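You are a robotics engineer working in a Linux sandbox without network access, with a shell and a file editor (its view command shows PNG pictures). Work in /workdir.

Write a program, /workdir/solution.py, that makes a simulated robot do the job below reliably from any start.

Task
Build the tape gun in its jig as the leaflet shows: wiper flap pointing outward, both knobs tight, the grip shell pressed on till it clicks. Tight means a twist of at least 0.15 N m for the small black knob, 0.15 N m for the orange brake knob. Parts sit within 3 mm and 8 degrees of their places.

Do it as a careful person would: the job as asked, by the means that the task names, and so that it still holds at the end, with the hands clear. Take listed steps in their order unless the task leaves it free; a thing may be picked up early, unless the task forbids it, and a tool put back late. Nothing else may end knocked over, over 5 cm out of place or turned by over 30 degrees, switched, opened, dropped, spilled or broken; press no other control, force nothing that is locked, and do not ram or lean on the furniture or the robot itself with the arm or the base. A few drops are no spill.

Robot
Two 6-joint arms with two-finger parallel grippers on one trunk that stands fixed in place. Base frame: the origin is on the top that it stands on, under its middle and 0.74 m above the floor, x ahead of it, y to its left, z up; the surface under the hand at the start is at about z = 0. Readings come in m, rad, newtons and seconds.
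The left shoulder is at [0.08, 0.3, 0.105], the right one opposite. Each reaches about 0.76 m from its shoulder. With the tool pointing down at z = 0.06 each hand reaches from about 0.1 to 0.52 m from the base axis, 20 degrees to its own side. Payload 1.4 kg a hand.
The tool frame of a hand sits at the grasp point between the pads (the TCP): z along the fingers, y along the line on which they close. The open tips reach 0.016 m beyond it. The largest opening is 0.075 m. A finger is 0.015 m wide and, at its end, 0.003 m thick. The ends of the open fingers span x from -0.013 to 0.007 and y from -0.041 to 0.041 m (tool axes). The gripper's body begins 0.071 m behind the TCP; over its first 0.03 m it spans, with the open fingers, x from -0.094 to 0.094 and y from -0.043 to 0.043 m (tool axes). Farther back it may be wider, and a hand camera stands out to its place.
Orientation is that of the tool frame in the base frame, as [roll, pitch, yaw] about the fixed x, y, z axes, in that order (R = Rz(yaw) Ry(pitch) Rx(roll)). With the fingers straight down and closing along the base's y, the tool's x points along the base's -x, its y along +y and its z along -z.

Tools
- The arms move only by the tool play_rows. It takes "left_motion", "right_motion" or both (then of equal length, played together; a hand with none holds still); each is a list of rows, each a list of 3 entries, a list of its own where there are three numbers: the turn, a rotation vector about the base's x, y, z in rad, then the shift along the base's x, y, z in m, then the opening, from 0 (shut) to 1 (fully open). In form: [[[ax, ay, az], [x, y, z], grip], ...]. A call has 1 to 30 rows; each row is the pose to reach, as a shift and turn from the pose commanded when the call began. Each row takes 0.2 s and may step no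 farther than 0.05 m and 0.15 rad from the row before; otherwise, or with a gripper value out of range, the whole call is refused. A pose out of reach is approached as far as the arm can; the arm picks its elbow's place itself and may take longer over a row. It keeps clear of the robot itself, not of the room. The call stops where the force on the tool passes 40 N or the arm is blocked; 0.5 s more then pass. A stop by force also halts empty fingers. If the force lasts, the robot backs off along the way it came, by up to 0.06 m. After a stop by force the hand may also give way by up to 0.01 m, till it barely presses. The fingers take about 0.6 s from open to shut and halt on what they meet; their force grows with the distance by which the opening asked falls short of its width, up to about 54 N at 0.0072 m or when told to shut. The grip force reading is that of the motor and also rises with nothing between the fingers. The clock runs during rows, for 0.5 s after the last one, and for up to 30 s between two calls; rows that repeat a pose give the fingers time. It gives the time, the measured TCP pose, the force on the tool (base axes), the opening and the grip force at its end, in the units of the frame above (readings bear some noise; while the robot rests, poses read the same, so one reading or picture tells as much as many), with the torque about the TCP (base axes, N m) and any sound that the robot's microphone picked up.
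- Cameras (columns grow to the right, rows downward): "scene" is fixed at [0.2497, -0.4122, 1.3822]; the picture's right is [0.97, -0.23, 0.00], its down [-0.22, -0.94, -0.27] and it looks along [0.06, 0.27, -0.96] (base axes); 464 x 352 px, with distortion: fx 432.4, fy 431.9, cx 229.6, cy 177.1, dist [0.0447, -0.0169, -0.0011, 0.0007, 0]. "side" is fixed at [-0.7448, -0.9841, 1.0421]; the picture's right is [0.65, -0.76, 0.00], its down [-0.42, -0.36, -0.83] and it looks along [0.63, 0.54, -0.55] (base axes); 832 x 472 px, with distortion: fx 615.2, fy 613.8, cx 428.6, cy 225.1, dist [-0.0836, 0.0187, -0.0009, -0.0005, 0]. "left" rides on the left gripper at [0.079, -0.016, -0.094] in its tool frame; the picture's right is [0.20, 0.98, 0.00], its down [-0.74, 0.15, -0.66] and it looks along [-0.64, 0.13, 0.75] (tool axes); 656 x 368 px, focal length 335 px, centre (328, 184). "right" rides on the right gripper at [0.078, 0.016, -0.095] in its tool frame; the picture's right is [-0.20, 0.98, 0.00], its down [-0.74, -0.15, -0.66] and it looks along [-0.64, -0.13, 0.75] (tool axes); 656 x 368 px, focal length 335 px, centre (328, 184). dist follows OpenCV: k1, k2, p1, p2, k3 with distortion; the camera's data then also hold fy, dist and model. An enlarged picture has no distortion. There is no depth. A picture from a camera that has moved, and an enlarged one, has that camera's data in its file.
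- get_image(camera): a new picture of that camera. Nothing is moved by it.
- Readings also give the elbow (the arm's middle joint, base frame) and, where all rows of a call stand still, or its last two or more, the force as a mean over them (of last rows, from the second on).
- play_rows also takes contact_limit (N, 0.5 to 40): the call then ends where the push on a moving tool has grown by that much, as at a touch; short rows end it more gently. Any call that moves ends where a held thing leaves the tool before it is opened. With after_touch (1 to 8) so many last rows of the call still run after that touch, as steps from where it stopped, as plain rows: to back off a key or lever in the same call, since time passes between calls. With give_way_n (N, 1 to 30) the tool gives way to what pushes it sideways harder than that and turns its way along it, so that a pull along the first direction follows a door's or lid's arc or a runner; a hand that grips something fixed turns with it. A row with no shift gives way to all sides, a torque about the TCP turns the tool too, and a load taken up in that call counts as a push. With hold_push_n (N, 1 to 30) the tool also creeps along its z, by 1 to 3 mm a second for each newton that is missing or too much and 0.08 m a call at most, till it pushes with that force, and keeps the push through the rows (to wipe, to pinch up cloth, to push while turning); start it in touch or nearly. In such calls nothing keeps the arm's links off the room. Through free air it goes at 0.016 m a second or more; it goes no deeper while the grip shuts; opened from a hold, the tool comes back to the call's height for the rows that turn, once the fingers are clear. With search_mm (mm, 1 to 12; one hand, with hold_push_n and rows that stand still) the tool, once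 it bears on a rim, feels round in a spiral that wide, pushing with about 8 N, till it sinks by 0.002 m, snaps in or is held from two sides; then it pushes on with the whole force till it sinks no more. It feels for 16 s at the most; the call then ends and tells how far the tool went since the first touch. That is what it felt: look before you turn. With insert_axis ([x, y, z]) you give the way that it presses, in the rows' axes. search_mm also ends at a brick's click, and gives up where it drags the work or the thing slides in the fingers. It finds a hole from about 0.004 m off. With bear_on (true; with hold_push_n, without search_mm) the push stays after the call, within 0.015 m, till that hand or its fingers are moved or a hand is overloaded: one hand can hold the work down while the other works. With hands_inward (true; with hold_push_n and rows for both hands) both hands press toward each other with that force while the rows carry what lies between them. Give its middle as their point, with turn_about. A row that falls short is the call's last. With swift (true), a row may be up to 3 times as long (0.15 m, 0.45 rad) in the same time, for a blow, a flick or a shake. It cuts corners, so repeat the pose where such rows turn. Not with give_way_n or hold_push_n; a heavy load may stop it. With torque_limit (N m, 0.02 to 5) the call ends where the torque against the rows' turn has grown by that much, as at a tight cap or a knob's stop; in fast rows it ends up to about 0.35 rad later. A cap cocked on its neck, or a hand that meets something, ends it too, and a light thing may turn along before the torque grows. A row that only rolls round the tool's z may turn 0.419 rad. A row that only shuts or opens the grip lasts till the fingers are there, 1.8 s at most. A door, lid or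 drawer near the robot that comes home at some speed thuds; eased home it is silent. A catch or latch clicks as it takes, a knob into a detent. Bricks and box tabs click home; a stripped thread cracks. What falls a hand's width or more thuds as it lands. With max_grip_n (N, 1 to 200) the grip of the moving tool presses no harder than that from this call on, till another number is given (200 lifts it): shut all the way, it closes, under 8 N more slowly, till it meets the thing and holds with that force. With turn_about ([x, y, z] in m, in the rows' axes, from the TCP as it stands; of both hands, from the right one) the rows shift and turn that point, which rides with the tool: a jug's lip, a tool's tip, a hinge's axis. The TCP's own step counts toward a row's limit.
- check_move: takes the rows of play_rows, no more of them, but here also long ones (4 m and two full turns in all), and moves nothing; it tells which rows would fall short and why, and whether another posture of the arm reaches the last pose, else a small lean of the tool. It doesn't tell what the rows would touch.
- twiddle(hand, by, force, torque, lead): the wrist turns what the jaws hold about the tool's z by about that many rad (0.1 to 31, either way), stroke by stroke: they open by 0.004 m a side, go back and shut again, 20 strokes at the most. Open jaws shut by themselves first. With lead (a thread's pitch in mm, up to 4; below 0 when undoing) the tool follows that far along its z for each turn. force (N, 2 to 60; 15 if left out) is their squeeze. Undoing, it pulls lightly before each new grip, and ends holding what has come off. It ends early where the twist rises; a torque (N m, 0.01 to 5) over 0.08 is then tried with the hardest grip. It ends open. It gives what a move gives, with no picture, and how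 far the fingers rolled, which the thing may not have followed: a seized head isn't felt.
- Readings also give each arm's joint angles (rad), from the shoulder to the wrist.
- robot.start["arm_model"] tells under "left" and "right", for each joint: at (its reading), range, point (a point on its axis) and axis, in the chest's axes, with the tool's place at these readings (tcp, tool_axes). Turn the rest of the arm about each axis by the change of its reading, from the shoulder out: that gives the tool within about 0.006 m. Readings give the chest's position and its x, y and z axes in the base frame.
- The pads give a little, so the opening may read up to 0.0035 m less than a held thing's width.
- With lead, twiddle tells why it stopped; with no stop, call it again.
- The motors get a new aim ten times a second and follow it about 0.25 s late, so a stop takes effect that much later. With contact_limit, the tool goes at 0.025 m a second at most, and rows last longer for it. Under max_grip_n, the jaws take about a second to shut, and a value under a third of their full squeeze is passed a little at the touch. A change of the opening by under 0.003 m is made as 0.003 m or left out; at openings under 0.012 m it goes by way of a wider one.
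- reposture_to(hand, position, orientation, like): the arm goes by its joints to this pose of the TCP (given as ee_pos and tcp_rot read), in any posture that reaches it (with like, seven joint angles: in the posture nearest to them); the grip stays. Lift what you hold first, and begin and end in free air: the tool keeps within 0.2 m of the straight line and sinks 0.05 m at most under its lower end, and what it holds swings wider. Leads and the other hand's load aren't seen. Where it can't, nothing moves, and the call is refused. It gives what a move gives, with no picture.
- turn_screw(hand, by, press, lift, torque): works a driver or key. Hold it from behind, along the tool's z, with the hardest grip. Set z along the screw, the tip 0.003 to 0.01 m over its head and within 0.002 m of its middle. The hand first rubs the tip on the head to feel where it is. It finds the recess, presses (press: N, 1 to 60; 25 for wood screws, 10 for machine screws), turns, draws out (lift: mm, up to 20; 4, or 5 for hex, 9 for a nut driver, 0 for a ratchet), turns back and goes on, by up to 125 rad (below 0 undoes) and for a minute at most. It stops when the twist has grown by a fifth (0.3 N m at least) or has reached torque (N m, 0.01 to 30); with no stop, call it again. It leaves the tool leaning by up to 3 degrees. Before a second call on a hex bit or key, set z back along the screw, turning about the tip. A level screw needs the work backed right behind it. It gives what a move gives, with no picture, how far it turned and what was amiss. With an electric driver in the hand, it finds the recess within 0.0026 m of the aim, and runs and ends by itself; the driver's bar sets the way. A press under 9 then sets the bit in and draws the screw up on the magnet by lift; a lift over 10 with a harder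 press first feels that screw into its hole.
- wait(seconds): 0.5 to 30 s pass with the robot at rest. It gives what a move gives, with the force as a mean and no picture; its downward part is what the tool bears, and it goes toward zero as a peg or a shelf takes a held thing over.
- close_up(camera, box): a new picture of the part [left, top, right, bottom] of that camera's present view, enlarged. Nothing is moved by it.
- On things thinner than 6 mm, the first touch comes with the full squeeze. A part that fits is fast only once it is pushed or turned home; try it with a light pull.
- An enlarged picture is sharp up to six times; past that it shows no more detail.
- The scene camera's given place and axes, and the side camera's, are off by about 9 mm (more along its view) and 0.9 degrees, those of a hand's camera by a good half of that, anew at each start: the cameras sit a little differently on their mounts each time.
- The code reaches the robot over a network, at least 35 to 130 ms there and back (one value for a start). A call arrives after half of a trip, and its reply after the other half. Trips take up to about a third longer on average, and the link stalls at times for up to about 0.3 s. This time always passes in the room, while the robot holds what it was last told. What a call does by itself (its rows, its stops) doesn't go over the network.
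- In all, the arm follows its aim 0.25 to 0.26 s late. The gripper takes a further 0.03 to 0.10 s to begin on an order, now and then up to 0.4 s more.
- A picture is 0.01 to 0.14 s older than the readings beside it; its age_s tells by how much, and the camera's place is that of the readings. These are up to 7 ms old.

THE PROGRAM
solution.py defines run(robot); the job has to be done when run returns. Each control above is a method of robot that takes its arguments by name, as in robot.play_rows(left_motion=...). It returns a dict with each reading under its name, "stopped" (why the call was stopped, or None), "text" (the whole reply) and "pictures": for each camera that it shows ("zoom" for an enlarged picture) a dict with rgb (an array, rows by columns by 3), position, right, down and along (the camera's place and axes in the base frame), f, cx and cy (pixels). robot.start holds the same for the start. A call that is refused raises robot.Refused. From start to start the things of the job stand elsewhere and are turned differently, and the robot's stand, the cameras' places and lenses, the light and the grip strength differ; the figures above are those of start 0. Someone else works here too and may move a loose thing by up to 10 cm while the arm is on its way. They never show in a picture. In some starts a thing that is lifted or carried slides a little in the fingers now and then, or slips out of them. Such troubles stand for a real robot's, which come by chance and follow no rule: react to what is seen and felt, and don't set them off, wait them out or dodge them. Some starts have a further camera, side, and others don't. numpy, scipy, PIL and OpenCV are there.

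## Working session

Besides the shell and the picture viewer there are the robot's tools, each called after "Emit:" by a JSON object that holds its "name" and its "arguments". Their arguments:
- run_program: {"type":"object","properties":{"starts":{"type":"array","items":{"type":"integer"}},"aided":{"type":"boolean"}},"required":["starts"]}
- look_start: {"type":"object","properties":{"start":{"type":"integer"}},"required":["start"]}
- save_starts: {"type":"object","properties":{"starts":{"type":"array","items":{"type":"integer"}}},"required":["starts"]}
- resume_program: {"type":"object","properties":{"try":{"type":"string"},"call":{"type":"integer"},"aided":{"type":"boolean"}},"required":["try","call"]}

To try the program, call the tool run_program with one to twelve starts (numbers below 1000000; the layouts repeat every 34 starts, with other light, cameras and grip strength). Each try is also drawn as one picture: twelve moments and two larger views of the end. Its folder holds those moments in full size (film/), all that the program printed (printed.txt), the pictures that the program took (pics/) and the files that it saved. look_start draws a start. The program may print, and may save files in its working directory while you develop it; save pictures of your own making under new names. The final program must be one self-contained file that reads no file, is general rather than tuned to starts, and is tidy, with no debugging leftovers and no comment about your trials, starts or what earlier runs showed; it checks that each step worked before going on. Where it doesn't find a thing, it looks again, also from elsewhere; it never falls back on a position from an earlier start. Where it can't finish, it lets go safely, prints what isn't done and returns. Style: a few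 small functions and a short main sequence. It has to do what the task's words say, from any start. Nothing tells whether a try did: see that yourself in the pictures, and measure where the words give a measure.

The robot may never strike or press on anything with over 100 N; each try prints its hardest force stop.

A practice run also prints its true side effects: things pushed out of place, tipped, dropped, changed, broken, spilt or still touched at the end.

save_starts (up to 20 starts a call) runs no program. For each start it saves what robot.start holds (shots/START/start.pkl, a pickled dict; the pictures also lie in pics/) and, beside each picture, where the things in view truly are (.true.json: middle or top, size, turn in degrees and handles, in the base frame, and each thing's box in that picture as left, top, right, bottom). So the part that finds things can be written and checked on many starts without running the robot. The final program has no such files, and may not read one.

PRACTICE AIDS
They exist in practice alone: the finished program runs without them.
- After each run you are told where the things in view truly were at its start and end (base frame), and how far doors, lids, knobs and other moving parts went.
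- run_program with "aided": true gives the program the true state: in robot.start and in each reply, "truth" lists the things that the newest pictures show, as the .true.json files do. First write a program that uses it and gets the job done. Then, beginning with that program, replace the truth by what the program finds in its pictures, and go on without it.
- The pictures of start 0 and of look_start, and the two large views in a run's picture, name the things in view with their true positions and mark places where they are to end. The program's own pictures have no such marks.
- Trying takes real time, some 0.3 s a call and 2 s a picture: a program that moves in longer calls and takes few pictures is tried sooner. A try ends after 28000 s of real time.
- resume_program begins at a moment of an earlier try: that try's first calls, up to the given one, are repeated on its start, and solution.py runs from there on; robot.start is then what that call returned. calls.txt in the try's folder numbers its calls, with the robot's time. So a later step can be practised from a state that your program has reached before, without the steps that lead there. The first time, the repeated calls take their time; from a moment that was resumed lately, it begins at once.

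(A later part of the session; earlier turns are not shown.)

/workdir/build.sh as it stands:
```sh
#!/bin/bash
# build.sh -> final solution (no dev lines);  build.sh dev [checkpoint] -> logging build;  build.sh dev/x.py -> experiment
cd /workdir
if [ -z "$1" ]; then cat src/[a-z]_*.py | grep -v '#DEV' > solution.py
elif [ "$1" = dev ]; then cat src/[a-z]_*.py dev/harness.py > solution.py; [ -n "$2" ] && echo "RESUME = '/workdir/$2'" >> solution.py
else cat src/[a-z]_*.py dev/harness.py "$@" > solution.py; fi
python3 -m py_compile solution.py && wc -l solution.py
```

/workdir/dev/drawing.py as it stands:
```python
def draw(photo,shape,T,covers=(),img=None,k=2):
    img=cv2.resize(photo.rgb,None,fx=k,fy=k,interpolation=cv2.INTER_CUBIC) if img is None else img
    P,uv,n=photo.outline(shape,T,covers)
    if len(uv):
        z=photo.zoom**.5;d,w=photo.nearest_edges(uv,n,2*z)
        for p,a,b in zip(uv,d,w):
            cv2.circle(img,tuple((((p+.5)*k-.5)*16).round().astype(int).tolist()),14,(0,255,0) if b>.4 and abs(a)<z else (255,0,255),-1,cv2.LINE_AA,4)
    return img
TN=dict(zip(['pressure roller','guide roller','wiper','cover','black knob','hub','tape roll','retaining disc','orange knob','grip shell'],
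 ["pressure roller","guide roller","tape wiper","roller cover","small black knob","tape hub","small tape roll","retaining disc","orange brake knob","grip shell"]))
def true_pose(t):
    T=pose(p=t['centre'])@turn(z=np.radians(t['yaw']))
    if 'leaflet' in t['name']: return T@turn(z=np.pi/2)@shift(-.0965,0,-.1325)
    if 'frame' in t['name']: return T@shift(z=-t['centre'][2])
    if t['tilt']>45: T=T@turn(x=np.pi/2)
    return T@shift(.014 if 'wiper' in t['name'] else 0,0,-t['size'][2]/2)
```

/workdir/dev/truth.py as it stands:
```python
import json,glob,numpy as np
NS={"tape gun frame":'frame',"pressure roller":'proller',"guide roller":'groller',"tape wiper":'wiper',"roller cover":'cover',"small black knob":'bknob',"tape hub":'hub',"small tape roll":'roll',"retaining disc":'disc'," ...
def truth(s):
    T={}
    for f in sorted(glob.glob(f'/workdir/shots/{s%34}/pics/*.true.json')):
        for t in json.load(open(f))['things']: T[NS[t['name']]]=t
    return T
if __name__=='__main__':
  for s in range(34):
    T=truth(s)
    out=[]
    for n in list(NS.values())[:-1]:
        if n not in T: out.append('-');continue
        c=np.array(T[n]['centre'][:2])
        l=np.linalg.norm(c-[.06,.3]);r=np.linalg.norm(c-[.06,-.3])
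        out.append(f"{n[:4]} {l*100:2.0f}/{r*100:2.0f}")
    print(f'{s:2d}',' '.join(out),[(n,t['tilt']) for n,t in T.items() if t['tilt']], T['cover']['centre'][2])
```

Emit:
{"name": "run_program", "arguments": {"starts": [217,218,220,221,224,226,227,230,231,233,237,348]}}

```text
start 217: the program ran to its end; ended at 1745 s after 757 calls; force stops 0; side effects: none; picture: runs/045_start217/film.png
truly, at the start (base frame, m): pressure roller middle [0.306, 0.18, 0.025], turned -5.0 degrees; guide roller middle [0.438, 0.306, 0.025], turned -125.0 degrees; tape wiper middle [0.25, 0.253, 0.009], turned -178.0 degrees; roller cover middle [0.413, 0.24, 0.02], turned -90.0 degrees; tape hub middle [0.396, 0.166, 0.026], turned -94.0 degrees; small tape roll middle [0.21, -0.044, 0.024], turned 158.0 degrees; retaining disc middle [0.31, -0.231, 0.007], turned 76.0 degrees; small black knob middle [0.471, 0.045, 0.008], turned -172.0 degrees; orange brake knob middle [0.511, -0.022, 0.008], turned 39.0 degrees; grip shell middle [0.436, -0.174, 0.008], turned 139.0 degrees; tape gun frame middle [0.344, 0.016, 0.053], turned 0.0 degrees; tape gun leaflet middle [0.704, 0.04, 0.133], turned -91.0 degrees
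truly, at the end (base frame, m): pressure roller middle [0.289, 0.054, 0.04], turned 44.0 degrees; guide roller middle [0.324, 0.042, 0.04], turned 167.0 degrees; tape wiper middle [0.27, 0.096, 0.04], turned 0.0 degrees; roller cover middle [0.303, 0.07, 0.071], turned 1.0 degrees; tape hub middle [0.384, 0.082, 0.041], turned -66.0 degrees; small tape roll middle [0.384, 0.081, 0.042], turned 137.0 degrees; retaining disc middle [0.385, 0.082, 0.073], turned 107.0 degrees; small black knob middle [0.318, 0.096, 0.083], turned 139.0 degrees; orange brake knob middle [0.385, 0.082, 0.088], turned 19.0 degrees; grip shell middle [0.38, -0.032, 0.048], turned -180.0 degrees
The tape gun is built.

start 218: the program ran to its end; ended at 1752 s after 748 calls; force stops 0; side effects: none; picture: runs/045_start218/film.png
truly, at the start (base frame, m): pressure roller middle [0.115, 0.125, 0.025], turned 96.0 degrees; guide roller middle [0.371, 0.223, 0.025], turned -54.0 degrees; tape wiper middle [0.25, 0.486, 0.025], turned -54.0 degrees; roller cover middle [0.335, 0.292, 0.02], turned -87.0 degrees; tape hub middle [0.334, -0.279, 0.026], turned -110.0 degrees; small tape roll middle [0.139, -0.057, 0.024], turned -34.0 degrees; retaining disc middle [0.444, -0.188, 0.007], turned -22.0 degrees; small black knob middle [0.419, 0.41, 0.008], turned -36.0 degrees; orange brake knob middle [0.431, -0.062, 0.008], turned -112.0 degrees; grip shell middle [0.446, 0.133, 0.008], turned 13.0 degrees; tape gun frame middle [0.294, 0.066, 0.053], turned 0.0 degrees; tape gun leaflet middle [0.641, 0.082, 0.133], turned -95.0 degrees
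truly, at the end (base frame, m): pressure roller middle [0.24, 0.104, 0.04], turned 152.0 degrees; guide roller middle [0.274, 0.092, 0.04], turned -73.0 degrees; tape wiper middle [0.221, 0.147, 0.04], turned 0.0 degrees; roller cover middle [0.255, 0.121, 0.071], turned 0.0 degrees; tape hub middle [0.335, 0.132, 0.041], turned -116.0 degrees; small tape roll middle [0.334, 0.132, 0.042], turned 5.0 degrees; retaining disc middle [0.336, 0.132, 0.073], turned 18.0 degrees; small black knob middle [0.268, 0.146, 0.083], turned -107.0 degrees; orange brake knob middle [0.335, 0.132, 0.088], turned -102.0 degrees; grip shell middle [0.33, 0.018, 0.048], turned 0.0 degrees
A step went wrong: the pressure roller slipped out of the fingers.
The tape gun is built.

start 220: the program ran to its end; ended at 1730 s after 780 calls; force stops 0; side effects: none; picture: runs/045_start220/film.png
truly, at the start (base frame, m): pressure roller middle [0.274, 0.175, 0.025], turned 23.0 degrees; guide roller middle [0.258, 0.226, 0.025], turned -173.0 degrees; tape wiper middle [0.317, 0.016, 0.011], turned 23.0 degrees; roller cover middle [0.379, 0.093, 0.019], turned -83.0 degrees; tape hub middle [0.17, -0.077, 0.026], turned 145.0 degrees; small tape roll middle [0.265, -0.394, 0.024], turned -66.0 degrees; retaining disc middle [0.208, -0.215, 0.007], turned -126.0 degrees; small black knob middle [0.341, 0.202, 0.008], turned 2.0 degrees; orange brake knob middle [0.176, 0.015, 0.008], turned -124.0 degrees; grip shell middle [0.375, -0.454, 0.008], turned 152.0 degrees; tape gun frame middle [0.344, -0.134, 0.053], turned 0.0 degrees; tape gun leaflet middle [0.651, -0.073, 0.133], turned -101.0 degrees
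truly, at the end (base frame, m): pressure roller middle [0.29, -0.097, 0.04], turned -98.0 degrees; guide roller middle [0.325, -0.108, 0.04], turned 95.0 degrees; tape wiper middle [0.27, -0.055, 0.04], turned 1.0 degrees; roller cover middle [0.303, -0.081, 0.071], turned 0.0 degrees; tape hub middle [0.384, -0.068, 0.041], turned 114.0 degrees; small tape roll middle [0.383, -0.069, 0.042], turned -126.0 degrees; retaining disc middle [0.385, -0.067, 0.073], turned 2.0 degrees; small black knob middle [0.318, -0.054, 0.083], turned 19.0 degrees; orange brake knob middle [0.385, -0.068, 0.088], turned -160.0 degrees; grip shell middle [0.38, -0.182, 0.048], turned -180.0 degrees
A step went wrong: the wiper is not where it was.
The tape gun is built.

start 221: the program ran to its end; ended at 1662 s after 711 calls; force stops 0; side effects: none; picture: runs/045_start221/film.png
truly, at the start (base frame, m): pressure roller middle [0.522, -0.007, 0.025], turned -6.0 degrees; guide roller middle [0.498, 0.042, 0.025], turned 2.0 degrees; tape wiper middle [0.303, 0.109, 0.025], turned -9.0 degrees; roller cover middle [0.413, 0.04, 0.02], turned -90.0 degrees; tape hub middle [0.304, -0.468, 0.026], turned 132.0 degrees; small tape roll middle [0.483, -0.384, 0.024], turned -134.0 degrees; retaining disc middle [0.343, -0.355, 0.007], turned 177.0 degrees; small black knob middle [0.259, 0.186, 0.008], turned 18.0 degrees; orange brake knob middle [0.279, -0.55, 0.008], turned 141.0 degrees; grip shell middle [0.493, -0.099, 0.008], turned 108.0 degrees; tape gun frame middle [0.344, -0.184, 0.053], turned 0.0 degrees; tape gun leaflet middle [0.671, -0.1, 0.133], turned -89.0 degrees
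truly, at the end (base frame, m): pressure roller middle [0.29, -0.146, 0.04], turned -17.0 degrees; guide roller middle [0.324, -0.158, 0.04], turned -44.0 degrees; tape wiper middle [0.27, -0.104, 0.04], turned 0.0 degrees; roller cover middle [0.304, -0.129, 0.071], turned 0.0 degrees; tape hub middle [0.384, -0.118, 0.041], turned -166.0 degrees; small tape roll middle [0.385, -0.118, 0.042], turned -94.0 degrees; retaining disc middle [0.384, -0.118, 0.073], turned -143.0 degrees; small black knob middle [0.318, -0.104, 0.083], turned -44.0 degrees; orange brake knob middle [0.385, -0.118, 0.088], turned -160.0 degrees; grip shell middle [0.38, -0.232, 0.048], turned 180.0 degrees
The tape gun is built.

start 224: the program ran to its end; ended at 1444 s after 625 calls; force stops 0; side effects: none; picture: runs/045_start224/film.png
truly, at the start (base frame, m): pressure roller middle [0.334, 0.264, 0.025], turned -28.0 degrees; tape wiper middle [0.277, 0.366, 0.033], turned -84.0 degrees; roller cover middle [0.413, 0.34, 0.02], turned -90.0 degrees; tape hub middle [0.34, -0.266, 0.026], turned -128.0 degrees; small tape roll middle [0.459, -0.202, 0.024], turned -94.0 degrees; retaining disc middle [0.206, -0.079, 0.007], turned 81.0 degrees; small black knob middle [0.183, 0.377, 0.008], turned -21.0 degrees; orange brake knob middle [0.168, 0.005, 0.008], turned -52.0 degrees; grip shell middle [0.483, -0.03, 0.008], turned 147.0 degrees; tape gun frame middle [0.344, 0.116, 0.053], turned 0.0 degrees; tape gun leaflet middle [0.666, 0.088, 0.133], turned -92.0 degrees
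truly, at the end (base frame, m): pressure roller middle [0.29, 0.154, 0.04], turned -119.0 degrees; guide roller middle [0.325, 0.141, 0.04], turned -112.0 degrees; tape wiper middle [0.271, 0.196, 0.04], turned 0.0 degrees; roller cover middle [0.304, 0.17, 0.071], turned 0.0 degrees; tape hub middle [0.386, 0.181, 0.041], turned -158.0 degrees; small tape roll middle [0.386, 0.181, 0.042], turned -135.0 degrees; retaining disc middle [0.386, 0.182, 0.073], turned 134.0 degrees; small black knob middle [0.318, 0.196, 0.083], turned 16.0 degrees; orange brake knob middle [0.385, 0.182, 0.088], turned -39.0 degrees; grip shell middle [0.38, 0.068, 0.048], turned 180.0 degrees
The tape gun is built.

start 226: the program ran to its end; ended at 1597 s after 682 calls; force stops 0; side effects: none; picture: runs/045_start226/film.png
truly, at the start (base frame, m): pressure roller middle [0.465, 0.017, 0.025], turned -95.0 degrees; guide roller middle [0.533, 0.201, 0.025], turned -154.0 degrees; tape wiper middle [0.303, 0.237, 0.025], turned -77.0 degrees; roller cover middle [0.421, 0.135, 0.02], turned -94.0 degrees; tape hub middle [0.45, -0.26, 0.026], turned -164.0 degrees; small tape roll middle [0.09, -0.12, 0.024], turned 120.0 degrees; retaining disc middle [0.545, -0.343, 0.007], turned 19.0 degrees; small black knob middle [0.393, 0.209, 0.008], turned 151.0 degrees; orange brake knob middle [0.548, -0.128, 0.008], turned -72.0 degrees; grip shell middle [0.41, -0.391, 0.008], turned 34.0 degrees; tape gun frame middle [0.344, -0.084, 0.053], turned 0.0 degrees; tape gun leaflet middle [0.702, -0.055, 0.133], turned -91.0 degrees
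truly, at the end (base frame, m): pressure roller middle [0.289, -0.046, 0.04], turned -97.0 degrees; guide roller middle [0.323, -0.058, 0.04], turned -167.0 degrees; tape wiper middle [0.27, -0.004, 0.04], turned 1.0 degrees; roller cover middle [0.303, -0.03, 0.071], turned 0.0 degrees; tape hub middle [0.384, -0.018, 0.041], turned -168.0 degrees; small tape roll middle [0.383, -0.018, 0.042], turned -150.0 degrees; retaining disc middle [0.384, -0.018, 0.073], turned 63.0 degrees; small black knob middle [0.318, -0.004, 0.083], turned 76.0 degrees; orange brake knob middle [0.385, -0.018, 0.088], turned -39.0 degrees; grip shell middle [0.38, -0.132, 0.048], turned -180.0 degrees
The tape gun is built.

start 227: the program ran to its end; ended at 1712 s after 739 calls; force stops 0; side effects: none; picture: runs/045_start227/film.png
truly, at the start (base frame, m): pressure roller middle [0.231, 0.252, 0.025], turned -79.0 degrees; guide roller middle [0.126, 0.1, 0.025], turned -143.0 degrees; tape wiper middle [0.445, 0.343, 0.025], turned 78.0 degrees; roller cover middle [0.382, 0.24, 0.019], turned -81.0 degrees; tape hub middle [0.122, -0.02, 0.026], turned 60.0 degrees; small tape roll middle [0.539, -0.145, 0.024], turned -177.0 degrees; retaining disc middle [0.279, -0.337, 0.007], turned -49.0 degrees; small black knob middle [0.518, 0.282, 0.008], turned 125.0 degrees; orange brake knob middle [0.291, -0.205, 0.008], turned 74.0 degrees; grip shell middle [0.548, -0.288, 0.008], turned -175.0 degrees; tape gun frame middle [0.344, 0.016, 0.053], turned 0.0 degrees; tape gun leaflet middle [0.701, 0.131, 0.133], turned -90.0 degrees
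truly, at the end (base frame, m): pressure roller middle [0.291, 0.054, 0.04], turned 160.0 degrees; guide roller middle [0.325, 0.042, 0.04], turned -82.0 degrees; tape wiper middle [0.27, 0.096, 0.04], turned 0.0 degrees; roller cover middle [0.305, 0.07, 0.071], turned 0.0 degrees; tape hub middle [0.385, 0.082, 0.041], turned 131.0 degrees; small tape roll middle [0.386, 0.081, 0.042], turned -95.0 degrees; retaining disc middle [0.386, 0.082, 0.073], turned 105.0 degrees; small black knob middle [0.318, 0.096, 0.083], turned 76.0 degrees; orange brake knob middle [0.385, 0.082, 0.088], turned 81.0 degrees; grip shell middle [0.38, -0.032, 0.048], turned 0.0 degrees
A step went wrong: the orange knob is not where it was.
The tape gun is built.

start 230: the program ran to its end; ended at 1633 s after 702 calls; force stops 0; side effects: none; picture: runs/045_start230/film.png
truly, at the start (base frame, m): pressure roller middle [0.471, 0.122, 0.025], turned -128.0 degrees; guide roller middle [0.282, 0.309, 0.025], turned 92.0 degrees; tape wiper middle [0.232, 0.154, 0.025], turned -164.0 degrees; roller cover middle [0.421, 0.238, 0.02], turned -89.0 degrees; tape hub middle [0.497, -0.126, 0.026], turned 146.0 degrees; small tape roll middle [0.272, -0.16, 0.024], turned 19.0 degrees; retaining disc middle [0.43, -0.273, 0.007], turned -161.0 degrees; small black knob middle [0.281, 0.361, 0.008], turned -121.0 degrees; orange brake knob middle [0.207, 0.094, 0.008], turned 99.0 degrees; grip shell middle [0.189, -0.254, 0.008], turned 176.0 degrees; tape gun frame middle [0.344, 0.016, 0.053], turned 0.0 degrees; tape gun leaflet middle [0.659, 0.062, 0.133], turned -87.0 degrees
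truly, at the end (base frame, m): pressure roller middle [0.291, 0.054, 0.04], turned -140.0 degrees; guide roller middle [0.325, 0.042, 0.04], turned 85.0 degrees; tape wiper middle [0.27, 0.096, 0.04], turned 0.0 degrees; roller cover middle [0.305, 0.071, 0.071], turned 0.0 degrees; tape hub middle [0.385, 0.082, 0.041], turned -163.0 degrees; small tape roll middle [0.384, 0.082, 0.042], turned 60.0 degrees; retaining disc middle [0.386, 0.082, 0.073], turned -119.0 degrees; small black knob middle [0.318, 0.096, 0.083], turned -106.0 degrees; orange brake knob middle [0.385, 0.082, 0.088], turned -160.0 degrees; grip shell middle [0.38, -0.032, 0.048], turned -180.0 degrees
The tape gun is built.

start 231: the program ran to its end; ended at 1640 s after 710 calls; force stops 0; side effects: none; picture: runs/045_start231/film.png
truly, at the start (base frame, m): pressure roller middle [0.379, 0.427, 0.025], turned 137.0 degrees; guide roller middle [0.393, 0.253, 0.025], turned 51.0 degrees; tape wiper middle [0.166, 0.094, 0.025], turned 136.0 degrees; roller cover middle [0.415, 0.333, 0.02], turned -91.0 degrees; tape hub middle [0.215, -0.087, 0.026], turned 156.0 degrees; small tape roll middle [0.344, -0.257, 0.024], turned 100.0 degrees; retaining disc middle [0.427, -0.031, 0.007], turned -79.0 degrees; small black knob middle [0.455, 0.413, 0.008], turned 86.0 degrees; orange brake knob middle [0.339, -0.176, 0.008], turned -30.0 degrees; grip shell middle [0.569, -0.144, 0.008], turned 50.0 degrees; tape gun frame middle [0.344, 0.116, 0.053], turned 0.0 degrees; tape gun leaflet middle [0.623, 0.24, 0.133], turned -78.0 degrees
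truly, at the end (base frame, m): pressure roller middle [0.29, 0.154, 0.04], turned 86.0 degrees; guide roller middle [0.325, 0.142, 0.04], turned -51.0 degrees; tape wiper middle [0.271, 0.196, 0.04], turned 0.0 degrees; roller cover middle [0.304, 0.17, 0.071], turned 0.0 degrees; tape hub middle [0.385, 0.182, 0.041], turned -140.0 degrees; small tape roll middle [0.385, 0.182, 0.042], turned 69.0 degrees; retaining disc middle [0.386, 0.182, 0.073], turned -20.0 degrees; small black knob middle [0.318, 0.196, 0.083], turned 17.0 degrees; orange brake knob middle [0.385, 0.182, 0.088], turned 18.0 degrees; grip shell middle [0.38, 0.068, 0.048], turned 180.0 degrees
A step went wrong: the grip shell does not sit on its post.
The tape gun is built.

start 233: the program ran to its end; ended at 1639 s after 732 calls; force stops 0; side effects: none; picture: runs/045_start233/film.png
truly, at the start (base frame, m): pressure roller middle [0.506, 0.24, 0.025], turned -111.0 degrees; guide roller middle [0.482, 0.167, 0.025], turned -125.0 degrees; tape wiper middle [0.218, 0.136, 0.025], turned -173.0 degrees; roller cover middle [0.413, 0.24, 0.02], turned -90.0 degrees; tape hub middle [0.147, 0.064, 0.026], turned 64.0 degrees; small tape roll middle [0.482, -0.099, 0.024], turned 121.0 degrees; retaining disc middle [0.365, -0.145, 0.007], turned -174.0 degrees; small black knob middle [0.401, 0.469, 0.008], turned -151.0 degrees; orange brake knob middle [0.627, -0.192, 0.008], turned -28.0 degrees; grip shell middle [0.325, -0.247, 0.008], turned 88.0 degrees; tape gun frame middle [0.344, 0.016, 0.053], turned 0.0 degrees; tape gun leaflet middle [0.687, 0.123, 0.133], turned -85.0 degrees
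truly, at the end (base frame, m): pressure roller middle [0.289, 0.054, 0.04], turned -131.0 degrees; guide roller middle [0.323, 0.042, 0.04], turned -142.0 degrees; tape wiper middle [0.27, 0.096, 0.04], turned 1.0 degrees; roller cover middle [0.303, 0.07, 0.071], turned 0.0 degrees; tape hub middle [0.385, 0.083, 0.041], turned 130.0 degrees; small tape roll middle [0.385, 0.083, 0.042], turned -171.0 degrees; retaining disc middle [0.384, 0.083, 0.073], turned -142.0 degrees; small black knob middle [0.318, 0.096, 0.083], turned 136.0 degrees; orange brake knob middle [0.385, 0.082, 0.088], turned 20.0 degrees; grip shell middle [0.38, -0.032, 0.048], turned -180.0 degrees
The tape gun is built.

start 237: the program ran to its end; ended at 1470 s after 650 calls; force stops 0; side effects: none; picture: runs/045_start237/film.png
truly, at the start (base frame, m): pressure roller middle [0.167, 0.046, 0.025], turned -163.0 degrees; guide roller middle [0.511, -0.099, 0.025], turned 111.0 degrees; tape wiper middle [0.39, 0.036, 0.025], turned 153.0 degrees; roller cover middle [0.386, -0.054, 0.02], turned -87.0 degrees; tape hub middle [0.349, -0.432, 0.026], turned 76.0 degrees; small tape roll middle [0.597, -0.465, 0.024], turned 140.0 degrees; retaining disc middle [0.343, -0.522, 0.007], turned -63.0 degrees; small black knob middle [0.458, -0.205, 0.008], turned 119.0 degrees; orange brake knob middle [0.459, -0.422, 0.008], turned 110.0 degrees; grip shell middle [0.498, -0.288, 0.008], turned -9.0 degrees; tape gun frame middle [0.344, -0.284, 0.053], turned 0.0 degrees
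truly, at the end (base frame, m): pressure roller middle [0.29, -0.246, 0.04], turned 107.0 degrees; guide roller middle [0.325, -0.258, 0.04], turned 72.0 degrees; tape wiper middle [0.271, -0.204, 0.04], turned 0.0 degrees; roller cover middle [0.304, -0.23, 0.071], turned 0.0 degrees; tape hub middle [0.385, -0.218, 0.041], turned 145.0 degrees; small tape roll middle [0.384, -0.218, 0.042], turned 135.0 degrees; retaining disc middle [0.385, -0.218, 0.073], turned -13.0 degrees; small black knob middle [0.318, -0.204, 0.083], turned 137.0 degrees; orange brake knob middle [0.385, -0.218, 0.088], turned 139.0 degrees; grip shell middle [0.38, -0.332, 0.048], turned 0.0 degrees; tape gun frame middle [0.344, -0.284, 0.053], turned 0.0 degrees
The tape gun is built.

start 348: the program ran to its end; ended at 1618 s after 716 calls; force stops 0; side effects: none; picture: runs/045_start348/film.png
truly, at the start (base frame, m): pressure roller middle [0.112, -0.11, 0.025], turned -178.0 degrees; guide roller middle [0.381, 0.193, 0.025], turned -94.0 degrees; tape wiper middle [0.387, -0.09, 0.025], turned 160.0 degrees; roller cover middle [0.408, -0.016, 0.02], turned -89.0 degrees; tape hub middle [0.397, -0.538, 0.026], turned -94.0 degrees; small tape roll middle [0.448, -0.433, 0.024], turned 144.0 degrees; retaining disc middle [0.31, -0.597, 0.007], turned 113.0 degrees; small black knob middle [0.232, -0.07, 0.008], turned -36.0 degrees; orange brake knob middle [0.231, -0.274, 0.008], turned 153.0 degrees; grip shell middle [0.513, -0.233, 0.008], turned -119.0 degrees; tape gun frame middle [0.344, -0.234, 0.053], turned 0.0 degrees; tape gun leaflet middle [0.696, -0.107, 0.133], turned -92.0 degrees
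truly, at the end (base frame, m): pressure roller middle [0.29, -0.196, 0.04], turned 71.0 degrees; guide roller middle [0.325, -0.208, 0.04], turned -59.0 degrees; tape wiper middle [0.271, -0.154, 0.04], turned -1.0 degrees; roller cover middle [0.304, -0.18, 0.071], turned 0.0 degrees; tape hub middle [0.386, -0.168, 0.041], turned -33.0 degrees; small tape roll middle [0.385, -0.168, 0.042], turned -153.0 degrees; retaining disc middle [0.385, -0.168, 0.073], turned -178.0 degrees; small black knob middle [0.318, -0.154, 0.083], turned -44.0 degrees; orange brake knob middle [0.385, -0.168, 0.088], turned -102.0 degrees; grip shell middle [0.38, -0.282, 0.048], turned 0.0 degrees; tape gun frame middle [0.344, -0.234, 0.053], turned 0.0 degrees
A step went wrong: the tape roll slipped out of the fingers.
The tape gun is built.
```

```bash
cd /workdir; awk '/checkpoint done orange/,/checkpoint done grip/' runs/045_start231/log.txt | cut -c1-150 | grep -v "jig share" | head -70; echo =====; awk '/checkpoint done guide/,/checkpoint on wiper/' runs/045_start220/log.txt | cut -c1-150 | grep -v "jig share" | head -30
```

```text
[623] checkpoint done orange knob real 2378
[634] grip shell right cost 2.0  [ 0.4873 -0.4191 -0.766 ] [ 0.0047  0.6428 -0.766 ]
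[639]    fit 110 grip shell share 0.76 n 528 d [ 2.2 -2.   1.6] z [ -8.1   7.4 999.9]
[644]    shut 29.3 [-2.   0.3  0.3 -7.3 -4.7  4.3] [1.8 0.5 0.8]
[649]    fit 111 held share 0.66 n 374 d [ 2.9  0.1 -1.9 12.   5.3 -9.6]
[649]    off [ 4.1 -4.7] tool [ 1.  -3.9 -5.7 10.1 11.5 -2.3]
[652]    fit 113 held share 0.68 n 366 d [ 0.4 -0.4 -0.5  5.9 -1.2 14.5]
[652]    off [-0.7 -2.1] tool [ 3.6  0.5  1.2  1.   4.3 16.3]
[655]    fit 115 held share 0.69 n 368 d [-0.   0.3 -0.  -9.   0.3 -7.3]
[655]    off [0.8 0.5] tool [ -0.8  -0.9  -0.  -10.7   2.9  -6.1]
[658]    fit 117 held share 0.68 n 370 d [ 0.  -0.2  0.   5.4 -0.4  4.1]
[658]    off [-0.1 -0.1] tool [1.4 0.  1.6 3.1 4.7 9.7]
[659]    in [ 1.5 -0.2  1.1] [-1.9 -0.1 -0.6]
[664]    fit 120 grip shell share 0.76 n 478 d [-0.6 -4.1  2.7] z [ -0.3  12.2 999.9]
[664]    placed [ 4.1  3.7 13.2] 
[671]    fit 122 grip shell share 0.73 n 680 d [ 0.  -0.1  0.9] z [-95.2   7.6 995.4]
[671]    placed [ 0.1  1.9 95.6] 
[671] TROUBLE the grip shell does not sit on its post 
[690]    fit 124 grip shell share 0.72 n 678 d [-0.3 -0.   0.9] z [-33.7   4.4 999.4]
[690]    placed [ 0.3  1.9 34. ] 
[705]    heard snap
[705]    pressed 50.0 [  1.1  -1.    2.2  33.7 -46.1  -1.4] [-2.2  1.4 21.1]
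[706] checkpoint done grip shell real 2693
=====
[152] checkpoint done guide roller real 439
[169]    fit 42 wiper share 0.82 n 388 d [0.9 0.  1.5] z [ 382.6 -923.9   -9.1]
[169] wiper left cost 7.0 relay [ 0.0303 -0.3484 -0.9369] [ 0.171   0.2962 -0.9397]
[173]    fit 43 wiper share 0.85 n 344 d [0.8 0.7 0. ] z [ 380.8 -924.6  -11.4]
[178]    shut 43.0 [-0.1 -0.6 -0.4  3.3 -0.1  2.4] [-1.   0.1 -0.2]
[183]    fit 44 held share 0.80 n 273 d [-0.8 -0.4 -0.1 -5.5  6.  -3.2]
[185]    put [-0.7  0.  -1.8  2.7  5.3  4.3] [ 1.1 -1.   5.8]
[204]    jig not seen 0.0 0
[205]    lies {0: (0.86, 343), 1: (0.22, 273)}
[206]    fit 45 wiper share 0.87 n 340 d [ 0.1  0.  -0.1] z [508.8 860.9  -0.4]
[206] wiper left cost 8.5 relay [-0.3244 -0.5554 -0.7657] [ 0.6634  0.383  -0.6428]
[210]    fit 46 wiper share 0.01 n 278 d [  8.3 -24.7   4.8] z [490.  867.7 -83.3]
[210] TROUBLE the wiper is not where it was 
[223] found wiper 0.85 [318.3 254.4   7.9] 0.0
[226]    jig not seen 0.0 0
[227]    lies {0: (0.86, 355), 1: (0.2, 305)}
[228]    fit 47 wiper share 0.86 n 355 d [ 0.1 -0.   0.1] z [410.8 911.7  -4.9]
[228] wiper left cost 9.6 relay [-0.2677 -0.5891 -0.7624] [ 0.5693  0.5126 -0.6428]
[232]    fit 48 wiper share 0.91 n 344 d [ 0.6  0.2 -0.2] z [411.6 911.   26.5]
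[237]    shut 43.2 [ 0.4  0.9 -0.1  0.1  2.3 -0.4] [-0.3 -0.2  0.3]
[241]    fit 49 held share 0.80 n 267 d [  0.5  -0.7  -2.5  -8.2 -65.9  -2.9]
[243]    put [ -2.9   0.6   0.9   0.7 -25.4   7.5] [-0.7  0.7  3.9]
[259] wiper left cost 1.7  [-0.1162  0.129  -0.9848] [ 0.1736 -0.001  -0.9848]
[263]    fit 50 wiper share 0.89 n 257 d [1.2 3.9 1.6] z [   3.8   -5.5 1000. ]
[268]    shut 15.5 [ 0.7 -0.5  0.2 -2.2  1.8 -2.7] [-0.6 -0.3 -1.1]
[273]    fit 51 held share 0.85 n 170 d [-0.2 -0.3 -0.6 11.6 33.2 -1. ]
[273]    off [-0.9  2.7] tool [-0.6 -2.3 -7.6  9.9 26.4 -5.7]
[276]    fit 53 held share 0.92 n 151 d [ -1.5   0.3   0.7  -7.4 -33.8   3.5]
[276]    off [-4.1  0.4] tool [ -3.1  -0.6   0.3  -6.3 -38.6   3.4]
[279]    fit 55 held share 0.90 n 150 d [ 0.1  0.  -0.1 -1.7 -0.6  1.3]
```

```bash
cd /workdir && for d in runs/042_* runs/045_*; do echo $d torque-stops $(grep -c "torque grew" $d/log.txt) tight $(grep "tight after" $d/log.txt | awk '{print $4}') heard: $(grep heard $d/log.txt | cut -d' ' -f5- | sort | uniq -c | tr -s ' ' | tr '\n' ';' | cut -c1-130) lack: $(grep "travel lack" $d/log.txt | awk '{print $4}' | sort -n | tail -1) oor: $(grep -c "stopped: out of" $d/log.txt); done
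```

```text
runs/042_start241 torque-stops 4 tight 38.5 38.5 heard: 1 heard snap; lack: oor: 0
runs/042_start242 torque-stops 4 tight 38.7 38.4 heard: 1 heard snap; lack: oor: 0
runs/042_start246 torque-stops 4 tight 38.5 38.5 heard: 1 heard snap; lack: 1 oor: 0
runs/042_start250 torque-stops 4 tight 38.7 38.5 heard: 1 heard snap; lack: oor: 0
runs/042_start253 torque-stops 4 tight 38.7 38.4 heard: 1 heard snap; lack: oor: 0
runs/042_start256 torque-stops 4 tight 38.7 38.5 heard: 1 heard snap; lack: 2 oor: 0
runs/042_start266 torque-stops 4 tight 38.5 38.8 heard: 1 heard snap; lack: oor: 0
runs/042_start269 torque-stops 4 tight 38.5 38.4 heard: 1 heard snap; lack: oor: 0
runs/042_start270 torque-stops 4 tight 38.5 38.4 heard: 1 heard snap; lack: oor: 0
runs/042_start280 torque-stops 4 tight 38.5 38.4 heard: 1 heard snap; lack: oor: 0
runs/042_start287 torque-stops 4 tight 38.7 38.5 heard: 1 heard snap; lack: oor: 0
runs/042_start314 torque-stops 4 tight 38.7 38.4 heard: 1 heard snap; lack: oor: 0
runs/045_start217 torque-stops 4 tight 38.5 38.5 heard: 1 heard snap; lack: oor: 0
runs/045_start218 torque-stops 4 tight 38.5 38.4 heard: 1 heard snap; lack: oor: 0
runs/045_start220 torque-stops 4 tight 38.5 38.5 heard: 1 heard snap; lack: 1 oor: 0
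runs/045_start221 torque-stops 4 tight 38.7 38.5 heard: 1 heard snap; lack: oor: 0
runs/045_start224 torque-stops 4 tight 38.8 38.5 heard: 1 heard snap; lack: 1 oor: 0
runs/045_start226 torque-stops 4 tight 38.5 38.5 heard: 1 heard snap; lack: oor: 0
runs/045_start227 torque-stops 4 tight 38.5 38.5 heard: 1 heard snap; lack: oor: 0
runs/045_start230 torque-stops 4 tight 38.5 38.4 heard: 1 heard snap; lack: oor: 0
runs/045_start231 torque-stops 4 tight 38.7 38.5 heard: 1 heard snap; lack: oor: 0
runs/045_start233 torque-stops 4 tight 38.5 38.5 heard: 1 heard snap; lack: oor: 0
runs/045_start237 torque-stops 4 tight 38.4 38.4 heard: 1 heard snap; lack: oor: 0
runs/045_start348 torque-stops 4 tight 38.5 38.5 heard: 1 heard snap; lack: oor: 0
```

```bash
cd /workdir && ./build.sh && python3 dev/lint.py; cp solution.py ck/final_c.py; grep -n "open(\|DEV\|note(\|keep(\|truth\|pickle\|RESUME" solution.py; grep -n "#" solution.py; awk '{ if (length($0)>140) print FILENAME": "FNR": "length($0) }' solution.py; sed -n '/^def hover/,/^def pick/p' solution.py; tail -32 solution.py
```

```text
1935 solution.py
unused globals ['run']
unused in blank {'codes'}
never called run
attrs never read set()
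long lines []
longest functions [(25, 'best_way'), (22, 'tighten'), (22, 'tape_gun_parts'), (22, 'calibration_poses'), (21, 'play'), (21, 'fit')]
[]
20:# ---------------------------------------------------------------- geometry
92:# ---------------------------------------------------------------- kinematics
102:# Balls round the hand (middle, radius) and bones in the feet, the trunk and the mast (start, length, radius).
157:# ---------------------------------------------------------------- shapes
398:# ---------------------------------------------------------------- measuring by edges
425:        if ok.any():  # Edges that fall together in the picture count once.
515:# ---------------------------------------------------------------- arms
519:# Camera mount, joint zeros, place of the foot and sag of three joints: how far each may be off.
713:# ---------------------------------------------------------------- parts and room
867:# ---------------------------------------------------------------- finding things by colour
869:# Shades as log(red / green), log(green / blue) and log(green), each less that of the table.
984:# ---------------------------------------------------------------- the work place
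1179:# ---------------------------------------------------------------- planning
1317:# ---------------------------------------------------------------- looking about
1410:        if abs(T[2, 2]) < .5:  # What has toppled off the rest lies with its foot toward it.
1474:# ---------------------------------------------------------------- handling
1747:# ---------------------------------------------------------------- fastening
1836:# ---------------------------------------------------------------- the job
def hover(arm, T):
    """A pose within reach from which the hand looks at what it is to take at T."""
    poses = [shift(z=up) @ T @ shift(z=up - BACK) for up in (0, .02)] + [arm.tool(raised(arm, T @ shift(z=-BACK), 0))]
    return min(poses, key=lambda P: arm.pinch(P) + 20 * max(0, .06 - arm.slack(P)) if arm.slack(P) > 0 else np.inf)


def approach(cell, part):
    """Brings a hand over the part and measures it there; gives the plan and the tool pose for the grasp."""
    plan = None
    for _ in range(7):
        plan = plan or plan_for(cell, part)
        arm, cell.trying = plan.arm, (plan.arm, plan.source)
        arm.jaws(JAWS)
        travel(cell, arm, hover(arm, plan.source))
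        held, found = inv(plan.source) @ part.T, measure_part(cell, arm, part, arm.photo(), part.T)
        if found is None:
            raise missed(part, part.middle())
        part.T, T = found, like_pose(part, found, held, plan.source)
        room = cell.relief(part).room(arm.placed(T, hand_points(arm.hand, gape(plan.grasp, .007))))
        slack = min(arm.slack(T), arm.slack(shift(z=.008) @ T), arm.slack(T @ shift(z=-BACK / 2)) + .02)
        if not room or slack < .03 or angle(T, plan.source) > .6:
            plan = None
        elif distance(T @ held, plan.source @ held) > .006 or angle(T, plan.source) > .3:
            plan = plan._replace(source=T)
        else:
            return plan, T
    raise Trouble('there is no good way to the %s' % part.name)


def pick(cell, part):
    for arm in cell.arms:
        if arm.load and attempt > 2:
            arm.move(shift(z=-arm.tool()[2, 3]) @ arm.tool(), contact_limit=12)
            let_go(arm, .007)
    free_hands(cell)
    for arm in cell.arms:
        park(cell, arm)
    return True


def persist(cell, step, attempts):
    """Repeats a step till it tells that it is done, and keeps in mind where it went wrong; tells whether it got done."""
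    for attempt in range(attempts):
        cell.trying = None
        try:
            if step(attempt):
                return True
        except (Trouble, ValueError, cv2.error, cell.robot.Refused) as trouble:
            print('A step went wrong: %s.' % trouble)
            cell.failed += [cell.trying] if cell.trying else []
    return False


def run(robot):
    cell = Cell(robot)
    todo = list(cell.parts)
    if persist(cell, lambda attempt: get_ready(cell), 3):
        while todo and persist(cell, lambda attempt: advance(cell, todo[0], attempt), 15):
            todo.pop(0)
    if not persist(cell, lambda attempt: clear_away(cell, attempt), 5):
        print('Not done: clearing the hands away.')
    print('Not done: %s.' % ', '.join(part.name for part in todo) if todo else 'The tape gun is built.')
```

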